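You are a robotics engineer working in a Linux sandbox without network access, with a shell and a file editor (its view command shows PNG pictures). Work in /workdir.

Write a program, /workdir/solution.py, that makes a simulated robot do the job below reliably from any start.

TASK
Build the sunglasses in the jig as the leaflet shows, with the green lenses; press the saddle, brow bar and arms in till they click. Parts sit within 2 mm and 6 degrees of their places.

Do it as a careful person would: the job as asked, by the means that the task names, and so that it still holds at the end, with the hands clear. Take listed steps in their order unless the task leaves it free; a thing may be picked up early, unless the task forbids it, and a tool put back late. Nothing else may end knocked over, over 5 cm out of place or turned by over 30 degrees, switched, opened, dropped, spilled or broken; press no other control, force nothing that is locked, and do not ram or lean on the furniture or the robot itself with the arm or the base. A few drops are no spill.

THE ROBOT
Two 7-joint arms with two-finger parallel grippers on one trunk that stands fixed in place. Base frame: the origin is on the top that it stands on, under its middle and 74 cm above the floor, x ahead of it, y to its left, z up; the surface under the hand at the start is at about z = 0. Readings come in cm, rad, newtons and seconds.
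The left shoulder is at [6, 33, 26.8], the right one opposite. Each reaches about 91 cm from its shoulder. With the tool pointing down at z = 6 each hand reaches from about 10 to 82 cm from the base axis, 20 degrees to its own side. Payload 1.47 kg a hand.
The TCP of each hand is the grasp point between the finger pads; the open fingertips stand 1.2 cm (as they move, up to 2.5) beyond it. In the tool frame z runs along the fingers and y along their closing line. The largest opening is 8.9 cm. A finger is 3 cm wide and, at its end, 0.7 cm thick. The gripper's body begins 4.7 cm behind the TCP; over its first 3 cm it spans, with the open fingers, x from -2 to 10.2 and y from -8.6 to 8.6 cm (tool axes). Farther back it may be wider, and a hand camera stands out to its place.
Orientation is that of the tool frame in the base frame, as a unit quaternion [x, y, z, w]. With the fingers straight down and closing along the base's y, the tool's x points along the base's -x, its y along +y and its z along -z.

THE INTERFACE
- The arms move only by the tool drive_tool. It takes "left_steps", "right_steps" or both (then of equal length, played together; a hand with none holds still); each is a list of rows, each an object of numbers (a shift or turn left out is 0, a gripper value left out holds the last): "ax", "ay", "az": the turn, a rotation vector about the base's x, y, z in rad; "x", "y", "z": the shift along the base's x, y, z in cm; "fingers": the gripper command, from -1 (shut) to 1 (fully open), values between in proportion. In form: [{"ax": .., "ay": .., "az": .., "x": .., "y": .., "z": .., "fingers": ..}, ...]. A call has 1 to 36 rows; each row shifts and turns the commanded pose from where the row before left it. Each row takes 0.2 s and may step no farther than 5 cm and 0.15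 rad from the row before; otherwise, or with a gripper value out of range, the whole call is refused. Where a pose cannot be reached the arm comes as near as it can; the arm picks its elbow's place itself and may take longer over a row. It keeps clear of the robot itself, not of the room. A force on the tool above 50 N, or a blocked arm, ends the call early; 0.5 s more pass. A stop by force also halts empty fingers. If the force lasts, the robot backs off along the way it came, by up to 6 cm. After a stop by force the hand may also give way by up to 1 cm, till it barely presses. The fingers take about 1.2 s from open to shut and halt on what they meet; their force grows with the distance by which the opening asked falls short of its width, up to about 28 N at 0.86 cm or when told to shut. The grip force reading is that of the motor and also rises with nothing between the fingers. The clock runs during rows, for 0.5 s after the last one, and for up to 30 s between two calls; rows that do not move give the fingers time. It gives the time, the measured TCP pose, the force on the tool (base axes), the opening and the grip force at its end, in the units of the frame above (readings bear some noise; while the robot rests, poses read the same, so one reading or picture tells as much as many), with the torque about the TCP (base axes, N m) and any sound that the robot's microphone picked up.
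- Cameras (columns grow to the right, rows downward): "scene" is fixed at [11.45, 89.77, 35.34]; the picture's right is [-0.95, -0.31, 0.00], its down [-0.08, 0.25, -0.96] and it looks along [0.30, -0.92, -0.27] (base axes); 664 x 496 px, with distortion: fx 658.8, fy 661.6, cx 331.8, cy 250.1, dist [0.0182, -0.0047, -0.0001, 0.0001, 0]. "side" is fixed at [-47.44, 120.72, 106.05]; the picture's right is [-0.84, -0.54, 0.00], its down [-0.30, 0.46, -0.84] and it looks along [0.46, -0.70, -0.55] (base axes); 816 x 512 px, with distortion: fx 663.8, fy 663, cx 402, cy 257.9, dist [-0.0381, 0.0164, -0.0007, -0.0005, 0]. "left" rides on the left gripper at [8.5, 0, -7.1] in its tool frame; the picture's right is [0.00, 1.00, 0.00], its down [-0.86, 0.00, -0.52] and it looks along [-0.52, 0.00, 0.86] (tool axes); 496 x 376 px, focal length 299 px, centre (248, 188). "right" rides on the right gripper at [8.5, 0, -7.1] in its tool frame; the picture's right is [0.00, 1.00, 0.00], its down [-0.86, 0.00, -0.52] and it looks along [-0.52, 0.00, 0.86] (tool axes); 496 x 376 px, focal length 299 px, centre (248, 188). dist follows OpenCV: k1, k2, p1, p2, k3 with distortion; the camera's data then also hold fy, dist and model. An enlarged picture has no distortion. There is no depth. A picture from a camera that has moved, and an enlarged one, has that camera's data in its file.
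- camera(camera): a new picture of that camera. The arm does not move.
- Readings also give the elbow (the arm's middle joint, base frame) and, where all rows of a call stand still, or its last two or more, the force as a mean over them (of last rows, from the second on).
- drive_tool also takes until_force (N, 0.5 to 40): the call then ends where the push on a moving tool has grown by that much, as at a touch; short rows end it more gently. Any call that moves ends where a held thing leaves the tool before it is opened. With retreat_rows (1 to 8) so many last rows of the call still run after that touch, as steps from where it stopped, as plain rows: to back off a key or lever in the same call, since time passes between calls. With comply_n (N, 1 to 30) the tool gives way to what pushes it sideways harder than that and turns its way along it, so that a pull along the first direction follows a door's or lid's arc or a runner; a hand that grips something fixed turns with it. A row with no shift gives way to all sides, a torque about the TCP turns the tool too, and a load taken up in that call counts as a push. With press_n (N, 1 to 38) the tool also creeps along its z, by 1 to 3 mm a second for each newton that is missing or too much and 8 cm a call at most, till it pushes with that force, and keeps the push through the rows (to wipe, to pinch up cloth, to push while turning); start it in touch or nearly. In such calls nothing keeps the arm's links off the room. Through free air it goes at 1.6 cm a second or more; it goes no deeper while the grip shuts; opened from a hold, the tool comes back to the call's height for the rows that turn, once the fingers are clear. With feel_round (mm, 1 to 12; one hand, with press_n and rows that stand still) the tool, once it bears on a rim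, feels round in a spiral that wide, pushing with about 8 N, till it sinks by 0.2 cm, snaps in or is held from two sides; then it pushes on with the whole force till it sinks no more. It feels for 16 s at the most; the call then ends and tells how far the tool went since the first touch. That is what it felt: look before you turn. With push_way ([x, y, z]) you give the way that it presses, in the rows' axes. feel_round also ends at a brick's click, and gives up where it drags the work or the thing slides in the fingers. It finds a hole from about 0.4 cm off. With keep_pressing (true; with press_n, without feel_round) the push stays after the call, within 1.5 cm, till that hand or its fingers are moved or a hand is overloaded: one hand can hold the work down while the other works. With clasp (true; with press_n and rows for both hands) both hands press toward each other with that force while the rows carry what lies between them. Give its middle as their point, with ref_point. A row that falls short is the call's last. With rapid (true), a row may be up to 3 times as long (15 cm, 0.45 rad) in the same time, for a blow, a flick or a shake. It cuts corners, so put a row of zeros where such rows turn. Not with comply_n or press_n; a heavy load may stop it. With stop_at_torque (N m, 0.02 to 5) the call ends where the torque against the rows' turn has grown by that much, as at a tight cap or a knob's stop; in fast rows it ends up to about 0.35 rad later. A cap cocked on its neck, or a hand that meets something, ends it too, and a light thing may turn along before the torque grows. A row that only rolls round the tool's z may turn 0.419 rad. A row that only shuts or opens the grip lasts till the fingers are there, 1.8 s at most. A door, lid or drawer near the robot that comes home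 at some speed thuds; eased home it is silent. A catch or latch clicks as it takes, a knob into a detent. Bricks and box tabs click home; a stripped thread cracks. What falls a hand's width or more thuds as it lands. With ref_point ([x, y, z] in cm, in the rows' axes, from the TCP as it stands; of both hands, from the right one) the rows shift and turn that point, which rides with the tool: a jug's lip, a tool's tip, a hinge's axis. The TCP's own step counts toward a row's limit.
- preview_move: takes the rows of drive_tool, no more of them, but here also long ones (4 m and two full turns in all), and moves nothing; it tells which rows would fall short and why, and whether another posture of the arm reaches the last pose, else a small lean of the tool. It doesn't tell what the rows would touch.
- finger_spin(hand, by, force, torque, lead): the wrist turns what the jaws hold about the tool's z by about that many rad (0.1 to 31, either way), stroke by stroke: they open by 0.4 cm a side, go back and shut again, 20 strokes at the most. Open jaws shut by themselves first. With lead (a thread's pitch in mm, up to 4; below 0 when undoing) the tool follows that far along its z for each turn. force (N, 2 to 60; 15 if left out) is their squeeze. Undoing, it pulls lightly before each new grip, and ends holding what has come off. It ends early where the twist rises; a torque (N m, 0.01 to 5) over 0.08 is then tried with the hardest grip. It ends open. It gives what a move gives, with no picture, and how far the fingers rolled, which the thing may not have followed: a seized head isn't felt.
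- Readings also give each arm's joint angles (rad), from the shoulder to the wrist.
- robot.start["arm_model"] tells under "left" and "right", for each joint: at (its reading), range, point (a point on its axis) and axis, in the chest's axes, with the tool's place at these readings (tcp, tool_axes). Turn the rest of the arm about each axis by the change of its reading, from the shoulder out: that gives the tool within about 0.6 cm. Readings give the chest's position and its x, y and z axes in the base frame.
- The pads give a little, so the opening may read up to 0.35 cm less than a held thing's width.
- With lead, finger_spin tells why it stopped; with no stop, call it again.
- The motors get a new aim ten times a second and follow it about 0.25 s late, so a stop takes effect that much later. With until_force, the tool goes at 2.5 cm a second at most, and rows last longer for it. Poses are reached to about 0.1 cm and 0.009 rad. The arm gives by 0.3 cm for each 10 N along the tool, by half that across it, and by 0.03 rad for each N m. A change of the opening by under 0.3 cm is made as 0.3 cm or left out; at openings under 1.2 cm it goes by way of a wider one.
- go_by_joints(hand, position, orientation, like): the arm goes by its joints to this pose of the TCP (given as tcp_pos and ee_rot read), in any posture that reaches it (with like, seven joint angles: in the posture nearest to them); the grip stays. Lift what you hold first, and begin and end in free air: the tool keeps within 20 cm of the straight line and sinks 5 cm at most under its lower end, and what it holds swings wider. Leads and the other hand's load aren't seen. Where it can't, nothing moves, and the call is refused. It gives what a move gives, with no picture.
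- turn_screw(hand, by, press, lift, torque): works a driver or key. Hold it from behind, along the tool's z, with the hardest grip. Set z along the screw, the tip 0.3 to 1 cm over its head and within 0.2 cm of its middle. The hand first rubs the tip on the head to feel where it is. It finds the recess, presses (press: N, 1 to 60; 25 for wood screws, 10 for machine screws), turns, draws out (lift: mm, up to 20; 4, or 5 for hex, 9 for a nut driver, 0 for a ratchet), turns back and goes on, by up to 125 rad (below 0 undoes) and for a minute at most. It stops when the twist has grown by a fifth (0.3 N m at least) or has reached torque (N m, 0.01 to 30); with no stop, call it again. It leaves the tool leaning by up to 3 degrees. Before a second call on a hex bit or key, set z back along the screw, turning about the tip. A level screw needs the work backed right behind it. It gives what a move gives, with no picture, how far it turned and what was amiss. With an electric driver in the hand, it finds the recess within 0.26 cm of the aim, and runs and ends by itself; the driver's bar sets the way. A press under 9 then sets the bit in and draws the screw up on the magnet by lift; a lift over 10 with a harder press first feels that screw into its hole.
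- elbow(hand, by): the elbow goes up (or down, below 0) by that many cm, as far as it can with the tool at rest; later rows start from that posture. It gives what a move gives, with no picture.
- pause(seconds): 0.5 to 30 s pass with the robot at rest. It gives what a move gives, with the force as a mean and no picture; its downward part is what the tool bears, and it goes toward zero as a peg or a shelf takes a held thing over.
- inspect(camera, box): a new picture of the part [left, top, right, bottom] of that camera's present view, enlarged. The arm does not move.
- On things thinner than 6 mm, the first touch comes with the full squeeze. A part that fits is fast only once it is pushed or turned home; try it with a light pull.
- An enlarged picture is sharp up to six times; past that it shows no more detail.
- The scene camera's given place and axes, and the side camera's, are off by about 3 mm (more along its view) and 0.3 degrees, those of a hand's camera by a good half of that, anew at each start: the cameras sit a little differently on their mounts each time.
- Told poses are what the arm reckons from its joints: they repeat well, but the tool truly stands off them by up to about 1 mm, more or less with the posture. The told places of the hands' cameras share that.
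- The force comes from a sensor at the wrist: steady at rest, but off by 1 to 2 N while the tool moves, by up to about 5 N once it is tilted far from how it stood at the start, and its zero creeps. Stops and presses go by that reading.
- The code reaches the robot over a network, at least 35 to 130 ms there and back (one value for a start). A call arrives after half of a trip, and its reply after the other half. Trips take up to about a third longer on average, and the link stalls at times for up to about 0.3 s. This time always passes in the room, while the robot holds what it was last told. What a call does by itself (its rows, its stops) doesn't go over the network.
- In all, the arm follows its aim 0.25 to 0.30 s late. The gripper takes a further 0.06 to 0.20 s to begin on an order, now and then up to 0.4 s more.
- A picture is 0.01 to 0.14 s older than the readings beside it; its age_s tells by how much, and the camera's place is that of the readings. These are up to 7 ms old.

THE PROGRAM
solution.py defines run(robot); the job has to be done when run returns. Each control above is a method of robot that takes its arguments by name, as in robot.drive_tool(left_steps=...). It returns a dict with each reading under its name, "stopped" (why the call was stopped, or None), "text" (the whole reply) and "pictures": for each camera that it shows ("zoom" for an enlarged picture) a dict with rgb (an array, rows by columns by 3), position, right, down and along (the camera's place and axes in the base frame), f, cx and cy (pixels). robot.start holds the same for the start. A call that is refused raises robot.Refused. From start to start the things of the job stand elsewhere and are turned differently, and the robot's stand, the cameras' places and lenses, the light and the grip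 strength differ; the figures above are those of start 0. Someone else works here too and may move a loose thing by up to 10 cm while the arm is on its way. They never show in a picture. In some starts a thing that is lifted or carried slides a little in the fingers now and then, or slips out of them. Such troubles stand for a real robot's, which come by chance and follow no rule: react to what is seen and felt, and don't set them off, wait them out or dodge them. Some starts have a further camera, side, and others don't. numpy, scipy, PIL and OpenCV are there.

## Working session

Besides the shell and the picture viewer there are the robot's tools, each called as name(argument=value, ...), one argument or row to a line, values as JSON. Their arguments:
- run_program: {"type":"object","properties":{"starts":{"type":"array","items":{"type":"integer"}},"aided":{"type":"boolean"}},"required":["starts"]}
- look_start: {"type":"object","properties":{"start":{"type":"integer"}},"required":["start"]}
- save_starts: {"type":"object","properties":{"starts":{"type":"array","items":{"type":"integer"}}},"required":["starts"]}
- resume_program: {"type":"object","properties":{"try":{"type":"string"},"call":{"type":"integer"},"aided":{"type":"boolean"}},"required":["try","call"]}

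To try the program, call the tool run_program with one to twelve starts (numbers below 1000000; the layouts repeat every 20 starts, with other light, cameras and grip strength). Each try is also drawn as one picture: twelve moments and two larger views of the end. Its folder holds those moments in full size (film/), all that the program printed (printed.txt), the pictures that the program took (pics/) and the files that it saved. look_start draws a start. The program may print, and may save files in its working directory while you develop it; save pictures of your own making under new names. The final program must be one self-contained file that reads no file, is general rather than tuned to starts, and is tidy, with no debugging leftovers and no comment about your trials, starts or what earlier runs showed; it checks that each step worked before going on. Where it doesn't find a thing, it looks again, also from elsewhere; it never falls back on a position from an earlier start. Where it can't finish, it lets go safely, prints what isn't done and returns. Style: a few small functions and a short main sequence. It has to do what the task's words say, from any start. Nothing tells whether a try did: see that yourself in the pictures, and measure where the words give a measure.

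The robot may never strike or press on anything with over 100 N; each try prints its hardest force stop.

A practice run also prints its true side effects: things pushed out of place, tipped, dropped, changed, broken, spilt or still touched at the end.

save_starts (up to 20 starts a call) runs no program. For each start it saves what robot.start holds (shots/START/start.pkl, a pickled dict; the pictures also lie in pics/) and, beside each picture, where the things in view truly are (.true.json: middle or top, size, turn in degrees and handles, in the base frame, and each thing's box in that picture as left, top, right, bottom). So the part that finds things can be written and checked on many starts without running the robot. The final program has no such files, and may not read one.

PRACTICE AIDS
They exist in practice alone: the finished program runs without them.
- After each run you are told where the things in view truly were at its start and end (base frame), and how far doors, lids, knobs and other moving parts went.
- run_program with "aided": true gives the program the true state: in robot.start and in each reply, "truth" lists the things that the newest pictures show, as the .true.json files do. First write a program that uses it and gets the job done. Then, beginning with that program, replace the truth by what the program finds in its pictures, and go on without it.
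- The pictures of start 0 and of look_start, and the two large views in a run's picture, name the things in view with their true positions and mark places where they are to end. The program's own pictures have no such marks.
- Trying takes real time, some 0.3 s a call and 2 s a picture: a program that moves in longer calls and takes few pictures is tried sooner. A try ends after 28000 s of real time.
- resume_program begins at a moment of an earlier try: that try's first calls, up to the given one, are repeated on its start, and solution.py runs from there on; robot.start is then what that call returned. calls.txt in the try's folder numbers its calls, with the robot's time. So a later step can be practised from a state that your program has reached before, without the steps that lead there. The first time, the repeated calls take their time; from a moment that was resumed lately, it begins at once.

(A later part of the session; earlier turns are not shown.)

```bash
cd /workdir; cat src/f_route.py src/g_find.py
```

```text
# ---------------------------------------------------------------- getting about

TRAVEL_HEIGHT = 7.3


def hand_balls(width, load=None):
    """Balls (x, y, z, radius) round the hand, and round the points of its load, in the tool's axes."""
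    y, tip = width / 2, finger_reach(width)
    balls = [(0, 0, -10, 5.8), (8.9, 0, -8.4, 2.8), (-4.5, 0, -10, 2.8)]
    for s in 1, -1:
        balls += [(0, s * (y + 0.3), tip - 1.4, 1.9), (0, s * (y + 1), tip - 4, 2), (0, s * (3 + 0.8 * y), -6, 2.8)]
    return np.array(balls + [(*p, 0.6) for p in (() if load is None else load)])


def present_balls(hand):
    return hand_balls(hand.width, hand.part and apply(hand.part.relative, hand.part.shape.hull))


def arm_balls(hand, q, balls):
    T, centres, radii = hand.chain.spheres(q)
    return np.concatenate([centres, apply(T, balls[:, :3])], 1), np.r_[radii, balls[:, 3]]


def above(T, balls):
    """The pose straight over T at which the hand is high enough to travel."""
    return shift(z=max(0, TRAVEL_HEIGHT + 0.4 - (apply(T, balls[:, :3])[:, 2] - balls[:, 3]).min())) @ T


def room_gap(hand, q, balls, neighbour, floor=TRAVEL_HEIGHT):
    """For each posture, what is left (cm) beyond the needed distance from the room and from the rest of the robot."""
    cell = hand.cell
    centres, radii = arm_balls(hand, q, balls)
    x, y, z = centres.transpose(2, 0, 1)
    gaps = [y - radii - cell.right_wall - 2.5, cell.far_wall - x - radii - 2, 10 * (z - radii - floor),
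            np.hypot(x, y) - radii - np.where(z < 22, 9, 6)]
    if cell.leaflet:
        gaps.append(LEAFLET.distance(apply(inv(cell.leaflet.T), centres.reshape(-1, 3))).reshape(x.shape) - radii - 1.5)
    for sx, sy, sz in hand.chain.points[0], hand.other.chain.points[0]:
        gaps.append((np.linalg.norm([x - sx, y - sy, np.maximum(z - sz - 3, 0)], axis=0) - radii - 7)[:, 6:])
    if neighbour:
        apart = np.linalg.norm(centres[:, :, None] - neighbour[0][0], axis=3) - radii[:, None] - neighbour[1]
        gaps.append((apart - np.where(np.maximum(radii[:, None], neighbour[1]) > 4, 2.0, 0.5)).min(2))
    return np.min([gap.min(1) for gap in gaps], axis=0)


def other_arm(hand, sink=0):
    """The balls round the other arm, as it stands and when its hand has gone down by that much."""
    centres, radii = arm_balls(hand.other, hand.other.joints, present_balls(hand.other))
    return (np.concatenate([centres, centres[:, 9:] - [0, 0, sink]], 1), np.r_[radii, radii[9:]]) if sink else (centres, radii)


def parking(hand):
    """The pose and posture high over the hand's own side, from where its camera sees that half of the table."""
    return lookout(hand, 30 if hand.side == "left" else -18 if hand.cell.right_wall > -57 else -25)


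@functools.lru_cache
def lookout(hand, y):
    T = viewpoint([37, y, 0], 51, 15 * hand.sign, 72)
    q = hand.chain.postures(T)
    return T, q[awkwardness(hand, q, 3 * room_gap(hand, q, hand_balls(WIDE_OPEN), None) - 3).argmin()]


def parked_arm(hand):
    return arm_balls(hand, parking(hand)[1], hand_balls(WIDE_OPEN))


def awkwardness(hand, q, gap):
    near_limits, straight_wrist = np.maximum(0.4 - hand.chain.slack(q), 0), np.maximum(0.45 - np.abs(q[:, 5]), 0)
    flipped_wrist = ramp(np.abs(q[:, 4]), 1.4, 2.4) + (q[:, 5] < 0)
    return 0.3 * np.abs(q[:, 2]) + 3 * near_limits + 3 * straight_wrist + flipped_wrist + 0.25 * np.maximum(3 - gap, 0)


def choose_posture(hand, poses, balls, neighbour=None):
    """The cost and joints of the best posture at the first pose from which straight moves reach the later ones, or None.

    The other arm counts as parked, unless its balls are given."""
    q = later = hand.chain.postures(poses[0])
    if len(q) == 0:
        return None
    gap = room_gap(hand, q, balls, neighbour or parked_arm(hand.other))
    cost = np.where(gap > 0, awkwardness(hand, q, gap), np.inf)
    for T in poses[1:]:
        before = later
        later, reached = hand.chain.solve(T, before)
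        gap = room_gap(hand, later, balls, None, floor=-9)
        good = reached & (gap > 0) & (np.abs(later - before).max(1) < 0.9)
        cost = np.maximum(cost, np.where(good, awkwardness(hand, later, gap), np.inf))
    best = np.argmin(cost + 0.05 * np.abs(q - hand.joints).sum(1))
    return (cost[best], q[best]) if np.isfinite(cost[best]) else None


def cheapest(options, judge):
    """Options begin with a cost; judge adds to it and gives a result, or None. Returns the best total and result, or None."""
    best = None
    for cost, *option in sorted(options, key=lambda entry: entry[0]):
        if best and cost > best[0] - 0.2:
            break
        verdict = judge(*option)
        if verdict and (best is None or cost + verdict[0] < best[0]):
            best = cost + verdict[0], verdict[1]
    return best


def routes(hand, goal):
    """Lists of postures that lead freely to the goal posture, short ones first."""
    start, rng, balls, neighbour = hand.joints, np.random.default_rng(0), present_balls(hand), other_arm(hand)

    def between(share, lift):
        q = start + share * (goal - start)
        return q + lift * (np.array([q[0], -0.5, q[2], 2.2, 0, 1.4, q[6]]) - q)

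    def is_free(a, b):
        s = np.linspace(0, 1, int(8 + 12 * np.abs(b - a).max()))[:, None]
        p = hand.chain.forward(a + s * (b - a))[0][:, :3, 3]
        if np.linalg.norm(p - (p[0] + s * (p[-1] - p[0])), axis=1).max() > 16 or p[:, 2].min() < min(p[0, 2], p[-1, 2]) - 3.5:
            return False
        if hand.part and p[:, 0].max() > max(p[0, 0], p[-1, 0], 44) + 2:
            return False
        gap = room_gap(hand, a + s * (b - a), balls, neighbour)
        return gap.min() > min(0, gap[0] - 0.3) and gap[-1] > -0.3

    options = [[]] + [[between(share, lift) for share in shares] for shares in ([0.5], [0.3, 0.7], [0, 1]) for lift in (0, 0.3, 0.7)]
    for k in range(600):
        options.append([between(share, 0.8 * rng.random()) + rng.normal(0, 0.1 + k / 1200, 7) for share in np.sort(rng.random(1 + k % 3))])
    for stops in options:
        path = [start, *stops, goal]
        if all(hand.chain.slack(q[None])[0] > 0.1 for q in stops) and all(map(is_free, path, path[1:])):
            yield stops


def travel(hand, *poses, q=None):
    """Go through free air to the first pose, in a posture that keeps the arm clear there and at the later poses."""
    if q is None:
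        choice = choose_posture(hand, poses, present_balls(hand), other_arm(hand))
        if choice is None:
            raise Trouble(f"the {hand.side} hand cannot reach a pose")
        q = choice[1]
    for attempt in range(12):
        stops = next(itertools.islice(routes(hand, q), attempt, None), None)
        if stops is None:
            break
        try:
            for stop in stops:
                hand.jump(hand.chain.forward(stop)[0][0], stop)
            return hand.jump(poses[0], q)
        except hand.cell.robot.Refused:
            continue
    raise Trouble(f"the {hand.side} arm found no way")


def rise(hand):
    """Go straight up to the height for travel."""
    goal = above(hand.aim, present_balls(hand))
    if goal[2, 3] > hand.aim[2, 3] + 0.3:
        hand.move(goal, 1.5)


def park(hand):
    rise(hand)
    goal, q = parking(hand)
    if np.abs(goal - hand.aim).max() > 0.05:
        travel(hand, goal, q=q)
    if not hand.part and hand.width < WIDE_OPEN - 0.5:
        hand.grip(WIDE_OPEN)


def park_both(cell):
    try:
        park(cell.hands[0])
    except Trouble:
        park(cell.hands[1])
    for hand in cell.hands:
        park(hand)


def go_and_face(hand, points, headings, pitch, distance, blockers=(), sink=0):
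    """Go where the hand's camera sees the points freely, as nearly as may be along one of the headings; returns the heading."""
    target, balls, neighbour, options = (points.min(0) + points.max(0)) / 2, present_balls(hand), other_arm(hand, sink), []
    for heading in range(0, 360, 12):
        off = np.abs((heading - np.array(headings) + 180) % 360 - 180).min()
        for steeper in (0, 12, 25) if off < 80 else ():
            T = viewpoint(target, distance, heading, pitch + steeper, 6)
            options.append((off / 35 + steeper / 20, T, heading))

    def judge(T, heading):
        choice = choose_posture(hand, [T], balls, neighbour)
        return choice and (choice[0] + 4 * hidden(points, (T @ CAMERA)[:3, 3], blockers).mean(), (T, choice[1], heading))

    best = cheapest(options, judge)
    if best is None:
        raise Trouble(f"the {hand.side} hand has no view of a place")
    travel(hand, best[1][0], q=best[1][1])
    return best[1][2]


# ---------------------------------------------------------------- finding things in pictures

ON_TABLE = [1, 1, 0.01, 0.001, 0.001, 0.1]


def find_plate(views, face, size, xs, ys):
    """The pose of a thing that faces the robot, from how a rectangular face of it stands out from the mat."""
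    side = np.linspace(-1, 1, 7)
    ring = np.r_[grid(side, (-1, 1), (0,)), grid((-1, 1), side, (0,))]
    inner, outer = (apply(face, ring * [size[0] / 2 + d, size[1] / 2 + d, 0]) for d in (-0.8, 0.8))
    poses = from_twist(grid(np.arange(*xs), np.arange(*ys), (0,), (0,), (0,), np.radians(np.arange(-132, -47, 4))))
    score = np.zeros(len(poses))
    for view in views:
        mat = cv2.GaussianBlur((view.colours["mat"] - 0.5) * ~view.covered(view.hands), (0, 0), 2)
        score += (view.lookup(mat, apply(poses, outer)) - view.lookup(mat, apply(poses, inner))).mean(1)
    if score.max() < 0.3:
        raise Trouble("the jig, a board or the leaflet was not found")
    return poses[score.argmax()]


def mat_extent(views):
    """How far the mat is seen to reach to the right and ahead: the walls stand no nearer."""
    spots = grid(np.arange(15, 95.0), np.arange(-85, 60.0), (0,)).reshape(80, -1, 3)
    mat = np.max([view.lookup(view.colours["mat"], spots) for view in views], axis=0) > 0.6
    return spots[0, mat.sum(0) > 8, 1].min(), spots[mat.sum(1) > 8, 0, 0].max()


def blobs(view, shape, known):
    """The places of patches in the shape's colour that no known body explains, each with how badly its length suits."""
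    mask = (view.colours[shape.colour] > 0.4) & ~view.covered((*view.hands, *known))
    link = np.ones((int((0.5 + 0.3 * shape.radius) * view.scale(view.on_level(view.centre, 2)[0])),) * 2, np.uint8)
    count, labels = cv2.connectedComponents(cv2.dilate(mask.astype(np.uint8), link))
    for label in range(1, count):
        pixels = np.argwhere(mask & (labels == label))[:, ::-1]
        middle, sides, _ = cv2.minAreaRect(view.on_level(pixels, 2)[:, :2].astype(np.float32))
        if len(pixels) > 12:
            yield np.r_[middle, 2], abs(np.log(max(sides) / (1.8 * shape.radius) + 1e-3))


def coverage(view, body, blockers):
    """The share of the body's visible bulk that shows in its colour."""
    points = apply(body.T, body.shape.points - 0.1 * (body.shape.n1 + body.shape.n2))
    visible = ~hidden(points, view.T[:3, 3], (*blockers, *view.hands)) & view.inside(view.project(points))
    return view.lookup(view.colours[body.shape.colour], points[None])[0, visible].sum() / (visible.sum() + 1)


def match_silhouettes(views, shape, place, known):
    """Poses of any orientation near the place whose outlines agree with the coloured patches, best first."""
    rng, patches = np.random.default_rng(0), []
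    for view in views:
        scale, near = view.scale(place), np.zeros(view.rgb.shape[:2], np.uint8)
        cv2.circle(near, view.project(place).astype(int), int((shape.radius + 2) * scale), 1, -1)
        mask = ((view.colours[shape.colour] > 0.5) & ~view.covered((*view.hands, *known))).astype(np.uint8) * near
        mask = cv2.morphologyEx(mask, cv2.MORPH_OPEN, np.ones((3, 3), np.uint8))
        if mask.sum() < 0.15 * scale ** 2:
            return []
        border = spread(np.argwhere(mask > cv2.erode(mask, None))[:, ::-1].astype(np.float32), 50)
        patches.append((view, scale, border, cv2.distanceTransform(1 - mask, cv2.DIST_L2, 3) / scale))
    model, cap = spread(shape.points, 110), 0.3 * shape.radius

    def misfit(poses):
        total = 0
        for view, scale, border, distance in patches:
            uv = view.project(apply(poses, model)).astype(np.float32)
            nearest = ((uv ** 2).sum(2, keepdims=True) - 2 * uv @ border.T).min(1) + (border ** 2).sum(1)
            total += np.minimum(sample(distance, uv), cap).mean(1) + np.minimum(np.sqrt(np.abs(nearest)) / scale, cap).mean(1)
        return total

    across = [np.eye(3) - np.outer(ray, ray) for ray in (view.rays(border.mean(0))[0] for view, _, border, _ in patches)]
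    centre = np.linalg.solve(sum(across) + 0.01 * np.eye(3), sum(M @ view.T[:3, 3] for M, view in zip(across, views)) + 0.01 * place)
    middle = shift(*model.mean(0))
    poses = shift(*centre) @ from_twist(np.c_[np.zeros((3000, 3)), Rotation.random(3000, 0).as_rotvec()]) @ inv(middle)
    costs = misfit(poses)
    for step, count in zip(np.geomspace(0.25, 0.03, 12), np.geomspace(60, 12, 12).astype(int)):
        best = poses[np.argsort(costs)[:count]]
        moves = rng.normal(0, step, (1000 // count, 1, 6)) * np.r_[[0.4 * shape.radius] * 3, 0.6 * shape.radius / (shape.sweep + 0.3)]
        moves[0] = 0
        trials = best @ middle @ from_twist(moves[:, 0])[:, None] @ inv(middle)
        table = misfit(trials.reshape(-1, 4, 4)).reshape(-1, count)
        poses, costs = trials[table.argmin(0), np.arange(count)], table.min(0)
    return list(poses[np.argsort(costs)[:3]])


def best_fit(views, shape, guesses, blockers, give):
    """The score and the pose of the best fit to the pictures that one of the guesses leads to."""
    found, reaches = [(0.0, None)], np.geomspace(0.06 + 0.03 * shape.radius, 0.025, 4)
    for T in guesses:
        body = Body(shape, T, give)
        score = support(fit(views, [body], blockers, reaches, [view.slop for view in views]), body)
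        score *= ramp(max(coverage(view, body, blockers) for view in views), 0.1, 0.6)
        found.append((score - 0.02 * np.linalg.norm(to_twist(inv(T) @ body.T) / give), body.T))
    return max(found, key=lambda entry: entry[0])


def slip_in_fingers(views, part, tool):
    """The part's pose after the shift and turn between the pads that best puts its colour within its outline."""
    pad, radius = tool @ shift(z=2), part.shape.radius
    steps, swings = np.arange(-1.2, 1.21, 0.12), np.arange(-0.5, 0.5, 0.12 / radius)
    twists = grid(steps, (0,), steps, (0,), swings - swings[np.abs(swings).argmin()], (0,))
    poses = pad @ from_twist(twists) @ inv(pad) @ part.T
    score = -0.05 * np.linalg.norm(twists * [1, 0, 1, 0, 2, 0], axis=1)
    for view in views:
        eye = view.T[:3, 3]
        points, probes, _, out, contour = part.shape.outline(apply(inv(part.T), eye))
        use = np.flatnonzero(contour & ~hidden(apply(part.T, probes), eye, (part, *view.hands)))
        use = use[::len(use) // 90 + 1]
        if len(use) > 10:
            image = cv2.GaussianBlur(view.colours[part.shape.colour], (0, 0), 0.05 * view.scale(part.T[:3, 3]))
            for side in SIDES:
                score -= side * view.lookup(image, apply(poses, points[use] + 0.1 * side * out[use])).mean(1)
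    return poses[score.argmax()]
```

```bash
cd /workdir; cat src/a_geometry.py src/c_fit.py src/d_arm.py; cat hook.py
```

```text
import collections
import functools
import itertools
import re

import cv2
import numpy as np
from scipy.spatial.transform import Rotation

SIDES = (1, -1)


# ---------------------------------------------------------------- poses (4 x 4, cm)

def shift(x=0.0, y=0.0, z=0.0):
    T = np.eye(4)
    T[:3, 3] = x, y, z
    return T


def turn(axis, degrees):
    T = np.eye(4)
    T[:3, :3] = Rotation.from_euler(axis, degrees, degrees=True).as_matrix()
    return T


def from_twist(v):
    """The pose (or poses) with that shift and rotation vector."""
    v = np.asarray(v, float)
    T = np.tile(np.eye(4), (*v.shape[:-1], 1, 1))
    T[..., :3, 3], T[..., :3, :3] = v[..., :3], Rotation.from_rotvec(v[..., 3:]).as_matrix()
    return T


def to_twist(T):
    return np.r_[T[:3, 3], Rotation.from_matrix(T[:3, :3]).as_rotvec()]


def inv(T):
    out = np.eye(4)
    out[:3, :3] = T[:3, :3].T
    out[:3, 3] = -T[:3, :3].T @ T[:3, 3]
    return out


def apply(T, points):
    moved = np.asarray(points, float) @ np.swapaxes(T[..., :3, :3], -1, -2)
    return moved + (T[:3, 3] if T.ndim == 2 else T[:, None, :3, 3])


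def grid(*axes):
    return np.stack(np.meshgrid(*axes, indexing="ij"), -1).reshape(-1, len(axes))


def ramp(x, low, high):
    return np.clip((x - low) / (high - low), 0, 1)


def spread(points, count):
    """That many of the points, far apart from each other."""
    chosen, far = [], np.full(len(points), np.inf)
    for _ in range(min(count, len(points))):
        chosen.append(points[far.argmax()])
        far = np.minimum(far, np.linalg.norm(points - chosen[-1], axis=1))
    return np.array(chosen)


def unit(v):
    return v / (np.linalg.norm(v, axis=-1, keepdims=True) + 1e-12)


def cross2(a, b):
    return a[..., 0] * b[..., 1] - a[..., 1] * b[..., 0]


# ---------------------------------------------------------------- solids

class Prism:
    """An outline in the x-z plane, drawn out from y0 to y1, with bevelled edges."""

    def __init__(self, outline, y0, y1, bevel=0.0):
        a = np.array(outline, float)
        self.a = a if cross2(a, np.roll(a, -1, 0)).sum() > 0 else a[::-1]
        self.d = np.roll(self.a, -1, 0) - self.a
        self.y0, self.y1, self.bevel = min(y0, y1), max(y0, y1), bevel
        self.low = np.insert(a.min(0), 1, self.y0)
        self.high = np.insert(a.max(0), 1, self.y1)
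        self.corners = np.r_[np.insert(a, 1, y0, 1), np.insert(a, 1, y1, 1)]

    def covers(self, q):
        """Which of the x-z points lie within the outline."""
        r = q[:, None] - self.a
        spans = (r[..., 1] < 0) != (r[..., 1] < self.d[:, 1])
        return (spans & ((cross2(self.d, r) > 0) == (self.d[:, 1] > 0))).sum(1) % 2 == 1

    def distance(self, p):
        """The points' distances from the surface, below zero within it."""
        q = p[:, ::2]
        r = q[:, None] - self.a
        t = np.clip((r * self.d).sum(2) / (self.d ** 2).sum(1), 0, 1)
        flat = np.linalg.norm(r - t[..., None] * self.d, axis=2).min(1) * np.where(self.covers(q), -1, 1)
        deep = np.maximum(self.y0 - p[:, 1], p[:, 1] - self.y1)
        return np.hypot(np.maximum(flat, 0), np.maximum(deep, 0)) + np.minimum(np.maximum(flat, deep), 0)

    def hides(self, p, eye):
        """Which of the points the prism hides from the eye."""
        ray = eye - p + 1e-9
        t0, t1 = (self.low - p) / ray, (self.high - p) / ray
        enter = np.maximum(np.minimum(t0, t1).max(1), 0)
        leave = np.minimum(np.maximum(t0, t1).min(1), 1)
        hit = enter < leave
        if hit.any():
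            q = (p + (enter[:, None] + 1e-6) * ray)[hit, ::2]
            way = ((leave - enter)[:, None] * ray)[hit, None, ::2]
            r = self.a - q[:, None]
            det = cross2(way, self.d) + 1e-12
            s, t = cross2(r, self.d) / det, cross2(r, way) / det
            hit[hit] = self.covers(q) | ((s > 0) & (s < 1) & (t >= 0) & (t <= 1)).any(1)
        return hit

    def edges(self):
        """Each convex edge: its two ends and the normals of the faces that meet in it."""
        normals = unit(np.c_[self.d[:, 1], 0 * self.d[:, 0], -self.d[:, 0]])
        for i, ((x, z), (dx, dz)) in enumerate(zip(self.a, self.d)):
            for y, side in (self.y0, -1), (self.y1, 1):
                yield (x, y, z), (x + dx, y, z + dz), normals[i], (0, side, 0)
            if cross2(self.d[i - 1], self.d[i]) > 0:
                yield (x, self.y0, z), (x, self.y1, z), normals[i - 1], normals[i]


def box(x0, x1, y0, y1, z0, z1, bevel=0.0):
    return Prism([(x0, z0), (x1, z0), (x1, z1), (x0, z1)], y0, y1, bevel)


def mirrored(half):
    return half + [(-x, z) for x, z in half[::-1] if x]


class Shape:
    """A solid made of prisms, with points along its edges and along the lines drawn on it."""

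    def __init__(self, prisms, spacing, colour=None, lines=()):
        self.prisms, self.colour = prisms, colour
        rows = [(*edge, prism.bevel) for prism in prisms for edge in prism.edges()]
        rows += [(a, b, normal, normal, 0.0) for a, b, normal in lines]
        samples = []
        for a, b, n1, n2, bevel in rows:
            a, way = np.array(a, float), np.subtract(b, a)
            count = max(1, round(np.linalg.norm(way) / spacing))
            samples += [np.r_[a + way * (k + 0.5) / count, unit(way), n1, n2, bevel] for k in range(count)]
        s = np.array(samples)
        p, n1, n2 = s[:, :3], s[:, 6:9], s[:, 9:12]
        drawn = (n1 * n2).sum(1) > 0.99999
        bare = (self.distance(p + 0.02 * n1 - 0.012 * n2) > 0) & (self.distance(p + 0.02 * n2 - 0.012 * n1) > 0)
        s, self.drawn = s[bare | drawn], drawn[bare | drawn]
        self.points, self.tangents, self.n1, self.n2, self.bevel = s[:, :3], s[:, 3:6], s[:, 6:9], s[:, 9:12], s[:, 12]
        self.low, self.high = self.points.min(0), self.points.max(0)
        self.middle = (self.low + self.high) / 2
        self.radius = np.linalg.norm(self.points - self.middle, axis=1).max()
        self.sweep = np.array([np.linalg.norm(np.delete(self.points - self.middle, i, 1), axis=1).max() for i in range(3)])
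        ways = grid(*[(-1, 0, 1)] * 3) / (self.high - self.low)
        self.hull = self.points[np.unique((self.points @ ways.T).argmax(0))]

    def distance(self, p):
        return np.min([prism.distance(p) for prism in self.prisms], axis=0)

    def gap(self, p, limit):
        """The least distance of the points from the solid, up to the limit."""
        for prism in self.prisms:
            near = ((p > prism.low - abs(limit)) & (p < prism.high + abs(limit))).all(1)
            limit = prism.distance(p[near]).min(initial=limit)
        return limit

    def hides(self, p, eye):
        return np.any([prism.hides(p, eye) for prism in self.prisms], axis=0)

    def outline(self, eye):
        """The edge points that face the eye: places, tangents, outward directions, and which are contours."""
        sight = unit(eye - self.points)
        f1, f2 = (sight * self.n1).sum(1), (sight * self.n2).sum(1)
        contour = (f1 > 0) != (f2 > 0)
        sharp = (self.n1 * self.n2).sum(1) < 0.6
        crease = (np.minimum(f1, f2) > 0.15) & (self.drawn | sharp)
        out = unit(np.cross(self.tangents, sight))
        out *= np.sign((out * (self.n1 + self.n2)).sum(1) + 1e-9)[:, None]
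        first = (out * self.n1).sum(1) < (out * self.n2).sum(1)
        inset = np.where(contour[:, None], np.where(first[:, None], self.n1, self.n2), (self.n1 + self.n2) / 2)
        points = self.points - (self.bevel * sharp)[:, None] * inset
        use = (contour | crease) & (np.abs((sight * self.tangents).sum(1)) < 0.95)
        return points[use], self.points[use] + 0.015 * (self.n1 + self.n2)[use], self.tangents[use], out[use], contour[use]


# ---------------------------------------------------------------- fitting shapes to pictures

class Body:
    """A pose, with the shape that stands there and how far (cm, rad) a fit may take it from the first guess."""

    def __init__(self, shape, T, give=None):
        self.shape, self.T, self.guess = shape, T, T
        self.give = None if give is None else np.array(give, float)


class View:
    """A picture with its camera, corrected by the mount's error and by the arm's own."""

    def __init__(self, picture, mount, hands=()):
        self.rgb, self.f, self.hands = picture["rgb"], picture["f"], hands
        self.centre = np.array([picture["cx"], picture["cy"]]) - 0.5
        self.told = shift(*picture["position"])
        axes = np.array([picture["right"], picture["down"], picture["along"]]).T
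        self.told[:3, :3] = Rotation.from_matrix(axes).as_matrix()
        self.mount, self.slop = mount, Body(None, np.eye(4), [0.05] * 3 + [0.002] * 3)
        self.tones = cv2.GaussianBlur(np.sqrt(self.rgb.astype(np.float32) + 8), (0, 0), 0.8)

    @property
    def T(self):
        return self.told @ self.mount.T @ self.slop.T

    def project(self, points):
        q = apply(inv(self.T), points)
        return q[..., :2] / np.maximum(q[..., 2:], 0.1) * self.f + self.centre

    def inside(self, uv, margin=3):
        return (uv >= margin).all(-1) & (uv < np.array(self.rgb.shape[1::-1]) - margin).all(-1)

    def rays(self, uv):
        return unit(np.c_[(np.atleast_2d(uv) - self.centre) / self.f, np.ones(np.size(uv) // 2)]) @ self.T[:3, :3].T

    def on_level(self, uv, z):
        """Where the pixels' rays come to that height."""
        rays, eye = self.rays(uv), self.T[:3, 3]
        return eye + rays * (z - eye[2]) / np.minimum(rays[:, 2:], -1e-3)

    def scale(self, point):
        """Pixels per cm at the point."""
        return self.f / np.linalg.norm(point - self.T[:3, 3])

    def covered(self, bodies, grow=3):
        """The pixels that the bodies may take up."""
        mask = np.zeros(self.rgb.shape[:2], np.uint8)
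        for body in bodies:
            for prism in body.shape.prisms:
                corners = apply(body.T, prism.corners)
                if apply(inv(self.T), corners)[:, 2].min() > 0.5:
                    cv2.fillConvexPoly(mask, cv2.convexHull(self.project(corners).astype(np.int32)), 1)
        return cv2.dilate(mask, np.ones((2 * grow + 1,) * 2, np.uint8)) > 0

    def colours(self):
        """For each colour of the job, how well each pixel matches it, from 0 to 1."""
        r, g, b = np.log(cv2.GaussianBlur(self.rgb.astype(np.float32), (0, 0), 1) + 6).transpose(2, 0, 1)
        red, green = r - g, 2 * g - r - b
        return {"orange": ramp(red - 0.12 * np.maximum(5 - g, 0), 0.26, 0.38),
                "green": ramp(green, 0.36, 0.5) * ramp(red, 0.2, 0.1) * ramp(r, 5.0, 4.7),
                "black": ramp(np.maximum(r, g), 4.7, 4.3) * ramp(green, 0.3, 0.18) * ramp(red, 0.35, 0.22) * ramp(red, -0.05, 0.01),
                "mat": ramp(green, 0.08, 0.15) * ramp(red, 0.06, 0.0)}

    def lookup(self, image, points):
        """The image's values where the points (two axes of them) show, and 0 outside the picture."""
        uv = self.project(points)
        return sample(image.astype(np.float32), uv) * self.inside(uv, 0)


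def sample(image, uv):
    return cv2.remap(image, uv.astype(np.float32), None, cv2.INTER_LINEAR, borderMode=cv2.BORDER_REPLICATE)


def hidden(points, eye, bodies):
    """Which of the points the bodies hide from the eye."""
    out = np.zeros(len(points), bool)
    for body in bodies:
        out |= body.shape.hides(apply(inv(body.T), points), apply(inv(body.T), eye))
    return out


class Sighting:
    """The visible edge points of a body in a view, with the picture's edge strength across each."""

    def __init__(self, view, body, scene, reach):
        self.view, self.body = view, body
        eye = view.T[:3, 3]
        points, probes, tangents, out, contour = body.shape.outline(apply(inv(body.T), eye))
        seen = view.inside(view.project(apply(body.T, points)))
        seen[seen] = ~hidden(apply(body.T, probes[seen]), eye, (*scene, *view.hands))
        self.points, self.contour = points[seen], contour[seen]
        if len(self.points) == 0:
            return
        self.uv = view.project(apply(body.T, self.points))
        along = unit(view.project(apply(body.T, self.points + 0.01 * tangents[seen])) - self.uv)
        self.normal = along[:, ::-1] * [1, -1]
        outward = view.project(apply(body.T, self.points + 0.01 * out[seen])) - self.uv
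        self.normal *= np.sign((self.normal * outward).sum(1) + 1e-12)[:, None]
        self.scale = view.scale(apply(body.T, self.points.mean(0)))
        span = int(2.5 * reach * self.scale) + 5
        self.steps = np.arange(-span, span + 1.0)
        line = self.uv[:, None] + self.steps[:, None] * self.normal[:, None]
        side = min(2.0, 0.03 * self.scale) * along[:, None]
        tones = sum(sample(view.tones, line + k * side) for k in (-1, 0, 1)) / 3
        slope = np.linalg.norm(np.gradient(tones, axis=1), axis=2)
        peak = slope >= 0.7 * cv2.dilate(slope, np.ones((1, 7), np.uint8))
        self.strength = np.where(peak, slope ** 2 / (slope + 0.4), 0) * np.clip(slope / 0.12 - 0.5, 0, 1)
        if body.shape.colour:
            within = sample(view.colours[body.shape.colour], line - max(2.0, 0.05 * self.scale) * self.normal[:, None])
            self.strength *= np.where(self.contour[:, None], 0.2 + 0.8 * within, 1)

    def pull(self, reach):
        """How far (pixels) each point lies from the picture's edge, how much that counts, and its gradient in space."""
        camera = apply(inv(self.view.T) @ self.body.T, self.points)
        now = ((camera[:, :2] / camera[:, 2:] * self.view.f + self.view.centre - self.uv) * self.normal).sum(1)
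        width = max(reach * self.scale, 1.0)
        off = self.steps - now[:, None]
        votes = self.strength * np.exp(-0.5 * (off / width) ** 2)
        total = votes.sum(1) + 1e-9
        weight = total / (total + 0.15) * np.where(self.contour, 1.0, 0.5)
        slope = np.c_[self.normal, -(self.normal * camera[:, :2]).sum(1) / camera[:, 2]] * self.view.f / camera[:, 2:]
        return (votes * off).sum(1) / total, weight, slope, camera


def fit(views, bodies, blockers=(), reaches=(0.2, 0.1, 0.05, 0.025), cameras=()):
    """Move the bodies and camera corrections that have some give till the edges lie on those in the pictures."""
    free = [b for b in (*bodies, *cameras) if b.give is not None]
    column = {id(b): slice(6 * i, 6 * i + 6) for i, b in enumerate(free)}
    for reach in reaches:
        sightings = [Sighting(v, b, (*bodies, *blockers), reach) for v in views for b in bodies]
        sightings = [s for s in sightings if len(s.points)]
        for _ in range(6):
            H = np.diag(np.concatenate([b.give ** -2.0 for b in free]))
            g = -H @ np.concatenate([to_twist(inv(b.guess) @ b.T) for b in free])
            for s in sightings:
                gap, weight, slope, camera = s.pull(reach)
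                local = slope @ (inv(s.view.T) @ s.body.T)[:3, :3]
                J = np.zeros((len(gap), len(g)))
                if id(s.body) in column:
                    J[:, column[id(s.body)]] = np.c_[local, np.cross(s.points, local)]
                for correction in s.view.mount, s.view.slop:
                    if id(correction) in column:
                        J[:, column[id(correction)]] = -np.c_[slope, np.cross(camera, slope)]
                weight = weight / (2.0 + reach * s.scale) ** 2
                H += J.T @ (J * weight[:, None])
                g += J.T @ (gap * weight)
            step = np.linalg.solve(H, g)
            for b in free:
                b.T = b.T @ from_twist(step[column[id(b)]])
    return sightings


def support(sightings, body):
    """The share of the body's contour that lies on edges in the pictures, in the view where it is least."""
    shares = []
    for s in sightings:
        if s.body is body and s.contour.sum() > 15:
            gap, weight, _, _ = s.pull(0.03)
            shares.append((weight / (1 + (gap / max(0.025 * s.scale, 1)) ** 2))[s.contour].mean())
    return min(shares, default=0.0)


# ---------------------------------------------------------------- the arm's joints

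class Chain:
    """The arm's kinematics, for many postures at once."""

    def __init__(self, model, chest):
        self.at, self.range = np.array(model["at"]), np.array(model["range"])
        self.points, self.axes = np.array(model["point"]) + chest, unit(np.array(model["axis"]))
        self.tool = shift(*(model["tcp"] + chest))
        self.tool[:3, :3] = Rotation.from_matrix(np.array(model["tool_axes"]).T).as_matrix()
        self.skew = np.cross(np.eye(3), self.axes[:, None])

    def forward(self, q):
        """Tool poses, and a point on each joint's axis with that axis."""
        q = np.atleast_2d(q) - self.at
        R, p = np.tile(np.eye(3), (len(q), 1, 1)), np.zeros((len(q), 3))
        points, axes = [], []
        for angle, point, axis, K in zip(q.T[..., None, None], self.points, self.axes, self.skew):
            points.append(R @ point + p)
            axes.append(R @ axis)
            R = R @ (np.eye(3) + np.sin(angle) * K + (1 - np.cos(angle)) * K @ K)
            p = points[-1] - R @ point
        T = np.tile(np.eye(4), (len(q), 1, 1))
        T[:, :3, :3], T[:, :3, 3] = R, p
        return T @ self.tool, np.stack(points, 1), np.stack(axes, 1)

    def solve(self, goal, q, rounds=25):
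        """The postures nearest to q that reach the goal, and which of them are good."""
        q = np.array(np.atleast_2d(q), float)
        for _ in range(rounds):
            T, points, axes = self.forward(q)
            error = np.c_[(goal[:3, 3] - T[:, :3, 3]) / 30,
                          Rotation.from_matrix(goal[:3, :3] @ T[:, :3, :3].transpose(0, 2, 1)).as_rotvec()]
            if np.abs(error).max() < 1e-3:
                break
            J = np.concatenate([np.cross(axes, T[:, None, :3, 3] - points) / 30, axes], 2)
            step = (J @ np.linalg.solve(J.transpose(0, 2, 1) @ J + 0.002 * np.eye(6), error[..., None]))[..., 0]
            q += step / np.maximum(1, np.abs(step).max(1, keepdims=True) / 0.6)
        q = (q - self.range.mean(1) + np.pi) % (2 * np.pi) + self.range.mean(1) - np.pi
        return q, (np.abs(error).max(1) < 3e-3) & (self.slack(q) > 0.08)

    def slack(self, q):
        return np.minimum(q - self.range[:, 0], self.range[:, 1] - q).min(1)

    def postures(self, goal):
        """A spread of elbow-up postures that reach the goal."""
        wrist = goal[:3, 3] - 25 * goal[:3, 2] - self.points[0]
        heading = np.arctan2(wrist[1], wrist[0]) * self.axes[0, 2]
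        seeds = np.array([[heading - swing, lean, swing, 2.2, roll, 1.0 if abs(roll) < 2 else -0.7, 0]
                          for swing in (-1.2, -0.6, 0, 0.6, 1.2) for lean in (-0.7, 0.3) for roll in (-2.5, -1.2, 0, 1.2, 2.5)])
        T, _, axes = self.forward(seeds)
        seeds[:, 6] = np.arctan2((np.cross(T[:, :3, 0], goal[:3, 0]) * axes[:, 6]).sum(1), T[:, :3, 0] @ goal[:3, 0])
        q, good = self.solve(goal, seeds)
        return q[good]

    def spheres(self, q):
        """Tool poses, and balls round the links from the upper arm to the flange: centres and radii."""
        T, points, axes = self.forward(q)
        shoulder, upper, elbow, wrist, flange = (points[:, i] for i in (1, 2, 3, 4, 6))
        bend = wrist + axes[:, 4] * ((elbow - wrist) * axes[:, 4]).sum(1, keepdims=True)
        outward = -self.axes[0, 2] * axes
        balls = [(shoulder - 7 * outward[:, 1], 6.5), (0.65 * shoulder + 0.35 * upper - 5 * outward[:, 1], 6),
                 (0.35 * shoulder + 0.65 * upper, 5.5), (0.5 * upper + 0.5 * elbow, 7), (elbow + 7.5 * outward[:, 3], 5.5),
                 (0.85 * bend + 0.15 * wrist + 5 * outward[:, 3], 5.5), (0.6 * bend + 0.4 * wrist, 5), (0.4 * bend + 0.6 * wrist, 5),
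                 (0.2 * bend + 0.8 * wrist + 4 * outward[:, 5], 5), (wrist + 5.5 * outward[:, 5], 5), (wrist, 5.5),
                 (flange - 9 * T[:, :3, 2], 5.8), (flange - 3 * T[:, :3, 2], 5), (flange + 3 * T[:, :3, 2], 5.5)]
        return T, np.stack([centre for centre, _ in balls], 1), np.array([radius for _, radius in balls])


# ================================================================ DEV HOOK
import pickle, time, os, traceback
np.set_printoptions(precision=2, suppress=True, linewidth=200)
_state = dict(n=0, cell=None, t0=time.time(), depth=0, calls=0)
def tw(T):
    v = to_twist(T); return np.r_[v[:3], np.degrees(v[3:])]
def log(*a):
    c = _state['cell']; print('%5.0f/%4.0f #%d' % (c.now['time'], time.time() - _state['t0'], _state['calls']), ' ' * _state['depth'], *a, flush=True)
def draw(view, bodies, blockers=(), k=1.5):
    im = cv2.resize(view.rgb[..., ::-1], None, fx=k, fy=k, interpolation=cv2.INTER_CUBIC)
    for b in bodies:
        s = Sighting(view, b, (*bodies, *blockers), 0.02)
        if not len(s.points): continue
        for uv, n, c in zip(s.uv, s.normal, s.contour):
            t = n[::-1] * [1, -1]; p = (uv + .5) * k - .5
            cv2.line(im, tuple(np.round((p - 1.5 * t) * 16).astype(int)), tuple(np.round((p + 1.5 * t) * 16).astype(int)), (0, 255, 0) if c else (255, 255, 0), 1, cv2.LINE_AA, 4)
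    return im[::-1, ::-1].copy()
class _Robot:
    def __init__(s, r): s.r = r; s.start = r.start; s.Refused = r.Refused
    def __getattr__(s, name):
        def f(**a):
            try: out = getattr(s.r, name)(**a)
            except s.r.Refused as e:
                log('REFUSED', name, str(e)[:200]); raise
            _state['calls'] += 1
            if name not in ('camera', 'inspect'):
                extra = [l for l in out['text'].split('\n') if l and not re.match(r'(left|right|chest|time|hardest|stops so)', l)]
                if extra:
                    sd = a.get('hand') or ('left' if 'left_steps' in a else 'right')
                    log('>>', name, {k: v for k, v in a.items() if k in ('press_n', 'until_force', 'feel_round')}, ' | '.join(extra).replace('the commanded pose', 'cp').replace('the force on the tool changed by as much as was asked', 'FORCE')[:170], np.array(out[sd + '_tcp_pos']), np.array(out[sd + '_ft_force']))
            return out
        return f
def _trace(name, after=None):
    f = globals()[name]
    def g(*a, **k):
        part = next((x for x in a if isinstance(x, Part)), None)
        log(name, part.name if part else ''); _state['depth'] += 1
        try: r = f(*a, **k)
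        finally: _state['depth'] -= 1
        if after: after(r, *a, **k)
        return r
    globals()[name] = g
def _gname(part, g): return 'grasp %d w%.2f' % ([x is g for x in part.kind.grasps].index(True), g.width)
_trace('survey', lambda r, c: log(' jig', tw(c.jig.T)[[0, 1, 5]], 'L', tw(c.left_board.T)[[0, 1, 5]], 'R', tw(c.right_board.T)[[0, 1, 5]], 'leaf', tw(c.leaflet.T)[[0, 1, 5]], c.right_wall, c.far_wall))
_trace('calibrate', lambda r, c: log(' mounts', *[tw(h.mount.T) for h in c.hands]))
_trace('stock_take', lambda r, c: log(' green', [round(l.relative[1, 3], 1) for l in c.lenses]))
_trace('plan_pick', lambda r, c, p: log(' ', r[0].side, _gname(p, r[1]), 'open %.2f tilt %.0f' % (r[2], tilt_of(p.T @ r[1].T))))
_trace('plan_hand_over', lambda r, g, p: log(' ', r and (_gname(p, r[0]), r[1][:3, 3], r[1][:3, 2], r[3][:3, 2])))
_trace('close_on', lambda r, h, p, g: log('  width', h.width))
for _n in 'locate hand_over put_down carry insert press_home let_go'.split(): _trace(_n)
_best_fit, _recognise, _measure, _go_and_face, _settle, _coverage, _fit_part = best_fit, recognise, measure, go_and_face, Hand.settle, coverage, fit_part
def best_fit(*a):
    r = _best_fit(*a); _state['scores'].append(round(float(r[0]), 2)); return r
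def _save(tag, views, bodies, blockers):
    _state['n'] += 1; name = 'd%03d_%s' % (_state['n'], tag)
    cv2.imwrite(name + '.jpg', np.hstack([draw(v, bodies, blockers) for v in views]), [1, 85]); return name
def recognise(cell, part, views, place, guesses, either):
    _state['scores'] = []; _state['views'] = views
    T = _recognise(cell, part, views, place, guesses, either)
    if not _state.get('measuring') or T is None:
        name = _save(part.name.split()[-1], views, [Body(part.shape, T)] if T is not None else [Body(part.shape, g) for g in guesses[:1]], cell.obstacles(part))
        log('seen', name, _state['scores'], 'NONE' if T is None else (apply(T, part.shape.middle), 'low %.2f' % apply(T, part.shape.points)[:, 2].min(), tw(inv(part.T) @ T) if guesses else ''))
    return T
def measure(cell, part, first=False):
    before, jig = part.T, cell.jig.T; _state['measuring'] = True
    try: _measure(cell, part, first)
    finally: _state['measuring'] = False
    name = _save(part.name.split()[-1], _state['views'], [part, *{cell.jig, part.host}], [p for p in cell.parts if p.done])
    log('meas', name, _state['scores'], 'moved', tw(inv(before) @ part.T), 'vs seat', tw(inv(part.goal) @ part.T), 'jig', tw(inv(jig) @ cell.jig.T)[[0, 1, 2, 5]])
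def go_and_face(hand, points, headings, *a, **k):
    r = _go_and_face(hand, points, headings, *a, **k)
    if k.get('sink'): log('observer', hand.side, np.round(headings), r, 'tilt %.0f' % tilt_of(hand.T))
    return r
def _settle2(s, goal, point):
    n = _state['calls']; _settle(s, goal, point); log('settle', _state['calls'] - n, (apply(s.T @ inv(goal), point) - point)[0])
Hand.settle = _settle2
def coverage(view, body, blockers):
    r = _coverage(view, body, blockers)
    if isinstance(body, Part): log('coverage %.2f' % r, _save('ready', [view], [body], blockers))
    return r
def _dump(cell, name):
    r, cell.robot, now, cell.now = cell.robot, None, cell.now, None
    idx = {id(x): i for i, x in enumerate(_things(cell))}
    pickle.dump(dict(T=[b.T for b in _things(cell)[:4]] + [cell.leaflet.T], walls=(cell.right_wall, cell.far_wall), mounts=[h.mount.T for h in cell.hands],
                     aims=[h.aim for h in cell.hands], parts=[(idx.get(id(p.base)), p.relative, p.clicked, p.done) for p in cell.parts + cell.spares]), open(name, 'wb'))
    cell.robot, cell.now = r, now
def _things(c): return [c.table, c.jig, c.left_board, c.right_board, *c.hands, *c.parts]
def _load(cell, name):
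    d = pickle.load(open(name, 'rb'))
    for b, T in zip(_things(cell)[:4], d['T']): b.T = T
    cell.leaflet = Body(LEAFLET, d['T'][4]); cell.right_wall, cell.far_wall = d['walls']
    cell.spares = [Part('spare lens', LENS_KIND, None, None) for _ in range(2)]
    for h, m, a in zip(cell.hands, d['mounts'], d['aims']): h.mount.T = m; h.aim = a
    for p, (b, rel, cl, dn) in zip(cell.parts + cell.spares, d['parts']): p.base, p.relative, p.clicked, p.done = None if b is None else _things(cell)[b], rel, cl, dn
def fit_part(cell, part):
    _dump(cell, 'state%d.pkl' % _state['calls']); log('=====', part.name, 'state', _state['calls'])
    try: return _fit_part(cell, part)
    except Trouble as e:
        log('!!!!! TROUBLE', e); raise
_Cell, _run = Cell, run
class Cell(_Cell):
    def __init__(s, robot):
        robot = _Robot(robot)
        if 'arm_model' not in robot.start: robot.start = dict(robot.start, arm_model=pickle.load(open('/workdir/shots/0/start.pkl', 'rb'))['arm_model'])
        _Cell.__init__(s, robot); _state['cell'] = s
def run(robot):
    try:
        if 'arm_model' in robot.start or not RESUME: return _run(robot)
        cell = Cell(robot); _load(cell, '/workdir/runs/%s/state%d.pkl' % RESUME[:2]); _state['calls'] = RESUME[1]
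        for part in [p for p in cell.parts if not p.done][:RESUME[2]]:
            persist(cell, fit_part, part, tries=TRIES)
            part.rest_on(part.host, part.T if part is cell.front else part.goal); part.done = True
        park_both(cell)
    except Exception:
        traceback.print_exc(file=__import__('sys').stdout)
    finally:
        log('END', [int(p.done) for p in _state['cell'].parts])
RESUME, TRIES = None, 3
```

```bash
cd /workdir; ls runs/027_start0 runs/027_start0/film; awk -F'#' '{print}' runs/027_start0/printed.txt | sed -n '/#20[0-9] /,/#23[0-9] /p' | cut -c1-230 | head -70
```

```text
runs/027_start0:
calls.txt
d001_front.jpg
d002_saddle.jpg
d003_front.jpg
d004_ready.jpg
d005_front.jpg
d006_front.jpg
d007_front.jpg
d008_front.jpg
d009_lens.jpg
d010_ready.jpg
d011_lens.jpg
d012_lens.jpg
d013_lens.jpg
d014_lens.jpg
d015_lens.jpg
d016_ready.jpg
d017_lens.jpg
d018_lens.jpg
d019_lens.jpg
d020_lens.jpg
d021_saddle.jpg
d022_ready.jpg
d023_saddle.jpg
d024_saddle.jpg
d025_saddle.jpg
d026_bar.jpg
d027_ready.jpg
d028_bar.jpg
d029_bar.jpg
d030_bar.jpg
d031_arm.jpg
d032_ready.jpg
d033_arm.jpg
d034_arm.jpg
d035_arm.jpg
d036_arm.jpg
d037_ready.jpg
d038_arm.jpg
d039_arm.jpg
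d040_arm.jpg
d041_arm.jpg
d042_arm.jpg
film
film.png
pics
printed.txt
solution.py
state108.pkl
state143.pkl
state188.pkl
state225.pkl
state271.pkl
state36.pkl
state72.pkl

runs/027_start0/film:
00_0s.png
01_29s.png
02_55s.png
03_83s.png
04_109s.png
05_154s.png
06_185s.png
07_231s.png
08_291s.png
09_361s.png
10_448s.png
11_545s.png
  326/ 344 #200  carry brow bar
  335/ 353 #204   observer right [  0. 180.] 180 tilt 40
  335/ 355 #206   meas d028_bar [0.69] moved [-0.    0.01  0.03  2.18 -0.08  0.32] vs seat [-0.15 -0.03  6.79  2.14 -0.27  0.07] jig [ 0.02 -0.03 -0.1   0.27]
  335/ 355 #206  insert brow bar
  339/ 361 #210   meas d029_bar [0.67] moved [ 0.02  0.02  0.06  0.09  0.03 -0.09] vs seat [-0.01  0.03  1.29  0.23 -0.11 -0.06] jig [ 0.   -0.   -0.01  0.09]
  341/ 363 #211   settle 0 [ 0.03  0.03 -0.01]
  341/ 366 #212   >> drive_tool {'until_force': 3} stopped in row 5 (left hand): FORCE; cp now lies on the row's line, as far along as the tool got [29.78  0.65  8.22] [ 0.  -0.3  1. ]
  343/ 368 #214   meas d030_bar [0.65] moved [ 0.01 -0.02 -0.03 -0.52  0.01  0.03] vs seat [ 0.    0.02  0.17 -0.02 -0.06 -0.03] jig [-0.01 -0.01 -0.02  0.02]
  343/ 368 #214   let_go brow bar
  348/ 374 #217  press_home brow bar
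  358/ 384 #224   >> drive_tool {'press_n': 12} heard: snap [29.71  0.66  9.02] [-3.8  4.8 12.8]
  361/ 386 #225  ===== temple arm state 225
  361/ 386 #225  locate temple arm
  368/ 403 #227   >> drive_tool {} heard: thud [28.22 27.78 39.67] [-0.1 -0.4  0. ]
  377/ 408 #231   seen d031_arm [0.61] (array([ 33.32, -36.44,   3.17]), 'low 1.78', array([-0.17,  0.06, -0.01,  1.34, -0.2 , -0.26]))
```

```bash
cd /workdir; sed -n '210,232p' runs/027_start0/calls.txt | cut -c1-260; grep -n "" runs/027_start0/printed.txt | sed -n '95,135p' | cut -c1-250
```

```text
210 339.3 s inspect
211 341.3 s drive_tool
212 343.1 s drive_tool
213 343.2 s inspect
214 343.3 s inspect
215 345.7 s drive_tool
216 346.8 s drive_tool
217 347.7 s drive_tool
218 352.1 s go_by_joints
219 353.7 s go_by_joints
220 354.8 s go_by_joints
221 356.1 s drive_tool
222 357.1 s go_by_joints
223 357.9 s drive_tool
224 360.2 s drive_tool
225 361.2 s drive_tool
226 367.7 s go_by_joints
227 369.8 s drive_tool
228 374.5 s go_by_joints
229 374.6 s inspect
230 376.7 s go_by_joints
231 376.8 s inspect
232 379.6 s drive_tool
95:  323/ 341 #198    width 0.68
96:  326/ 344 #200  carry brow bar
97:  335/ 353 #204   observer right [  0. 180.] 180 tilt 40
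98:  335/ 355 #206   meas d028_bar [0.69] moved [-0.    0.01  0.03  2.18 -0.08  0.32] vs seat [-0.15 -0.03  6.79  2.14 -0.27  0.07] jig [ 0.02 -0.03 -0.1   0.27]
99:  335/ 355 #206  insert brow bar
100:  339/ 361 #210   meas d029_bar [0.67] moved [ 0.02  0.02  0.06  0.09  0.03 -0.09] vs seat [-0.01  0.03  1.29  0.23 -0.11 -0.06] jig [ 0.   -0.   -0.01  0.09]
101:  341/ 363 #211   settle 0 [ 0.03  0.03 -0.01]
102:  341/ 366 #212   >> drive_tool {'until_force': 3} stopped in row 5 (left hand): FORCE; cp now lies on the row's line, as far along as the tool got [29.78  0.65  8.22] [ 0.  -0.3  1. ]
103:  343/ 368 #214   meas d030_bar [0.65] moved [ 0.01 -0.02 -0.03 -0.52  0.01  0.03] vs seat [ 0.    0.02  0.17 -0.02 -0.06 -0.03] jig [-0.01 -0.01 -0.02  0.02]
104:  343/ 368 #214   let_go brow bar
105:  348/ 374 #217  press_home brow bar
106:  358/ 384 #224   >> drive_tool {'press_n': 12} heard: snap [29.71  0.66  9.02] [-3.8  4.8 12.8]
107:  361/ 386 #225  ===== temple arm state 225
108:  361/ 386 #225  locate temple arm
109:  368/ 403 #227   >> drive_tool {} heard: thud [28.22 27.78 39.67] [-0.1 -0.4  0. ]
110:  377/ 408 #231   seen d031_arm [0.61] (array([ 33.32, -36.44,   3.17]), 'low 1.78', array([-0.17,  0.06, -0.01,  1.34, -0.2 , -0.26]))
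111:  377/ 408 #231  plan_pick temple arm
112:  377/ 409 #231    right grasp 5 w0.44 open 1.84 tilt 1
113:  383/ 412 #235  coverage 0.84 d032_ready
114:  385/ 414 #236  close_on temple arm
115:  387/ 416 #237    width 0.44
116:  389/ 419 #239  carry temple arm
117:  397/ 426 #242   observer left [-90.  90.] 264 tilt 40
118:  397/ 428 #244   meas d033_arm [0.8] moved [0.11 0.03 0.05 2.39 0.44 0.14] vs seat [0.21 0.08 6.83 2.44 0.5  0.51] jig [-0.    0.   -0.03 -0.04]
119:  397/ 428 #244  insert temple arm
120:  401/ 433 #248   meas d034_arm [0.78] moved [-0.05 -0.02  0.01 -2.27 -0.04  0.  ] vs seat [-0.15  0.01  1.45 -2.3   0.02  0.01] jig [-0.02 -0.04  0.02 -0.02]
121:  406/ 438 #252   settle 3 [-0.03 -0.04  0.01]
122:  408/ 442 #255   meas d035_arm [0.75] moved [ 0.02  0.03  0.01 -0.76 -0.02 -0.07] vs seat [ 0.03  0.05 -0.11 -0.73 -0.34 -0.06] jig [-0.01 -0.    0.02  0.01]
123:  408/ 442 #255   let_go temple arm
124:  411/ 444 #257  press_home temple arm
125:  432/ 461 #266   >> drive_tool {} stopped in row 2 (left hand): the force on the tool passed its limit at 50 N (the readings are from after the stop); cp is now the measured one [31.93 -6.73  8.12] [-1.4  0.5  4.4]
126:  433/ 461 #266  !!!!! TROUBLE the temple arm did not click
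127:Trouble: the temple arm did not click
128:  433/ 461 #266  survey 
129:  439/ 466 #271   jig [ 35.71   0.8  -89.34] L [  36.02   33.37 -105.62] R [ 33.25 -28.18 -88.24] leaf [54.  1. -2.] -59.0 74.0
130:  439/ 466 #271  ===== temple arm state 271
131:  439/ 466 #271  locate temple arm
132:  448/ 474 #275   seen d036_arm [0.0, 0.75] (array([34.5 , -6.3 ,  2.71]), 'low 1.38', array([  -0.09,    5.1 ,   -3.04, -159.54,   82.16,    2.62]))
133:  448/ 474 #275  plan_pick temple arm
134:  448/ 475 #275    right grasp 9 w0.44 open 1.14 tilt 1
135:  458/ 481 #279  coverage 0.88 d037_ready
```

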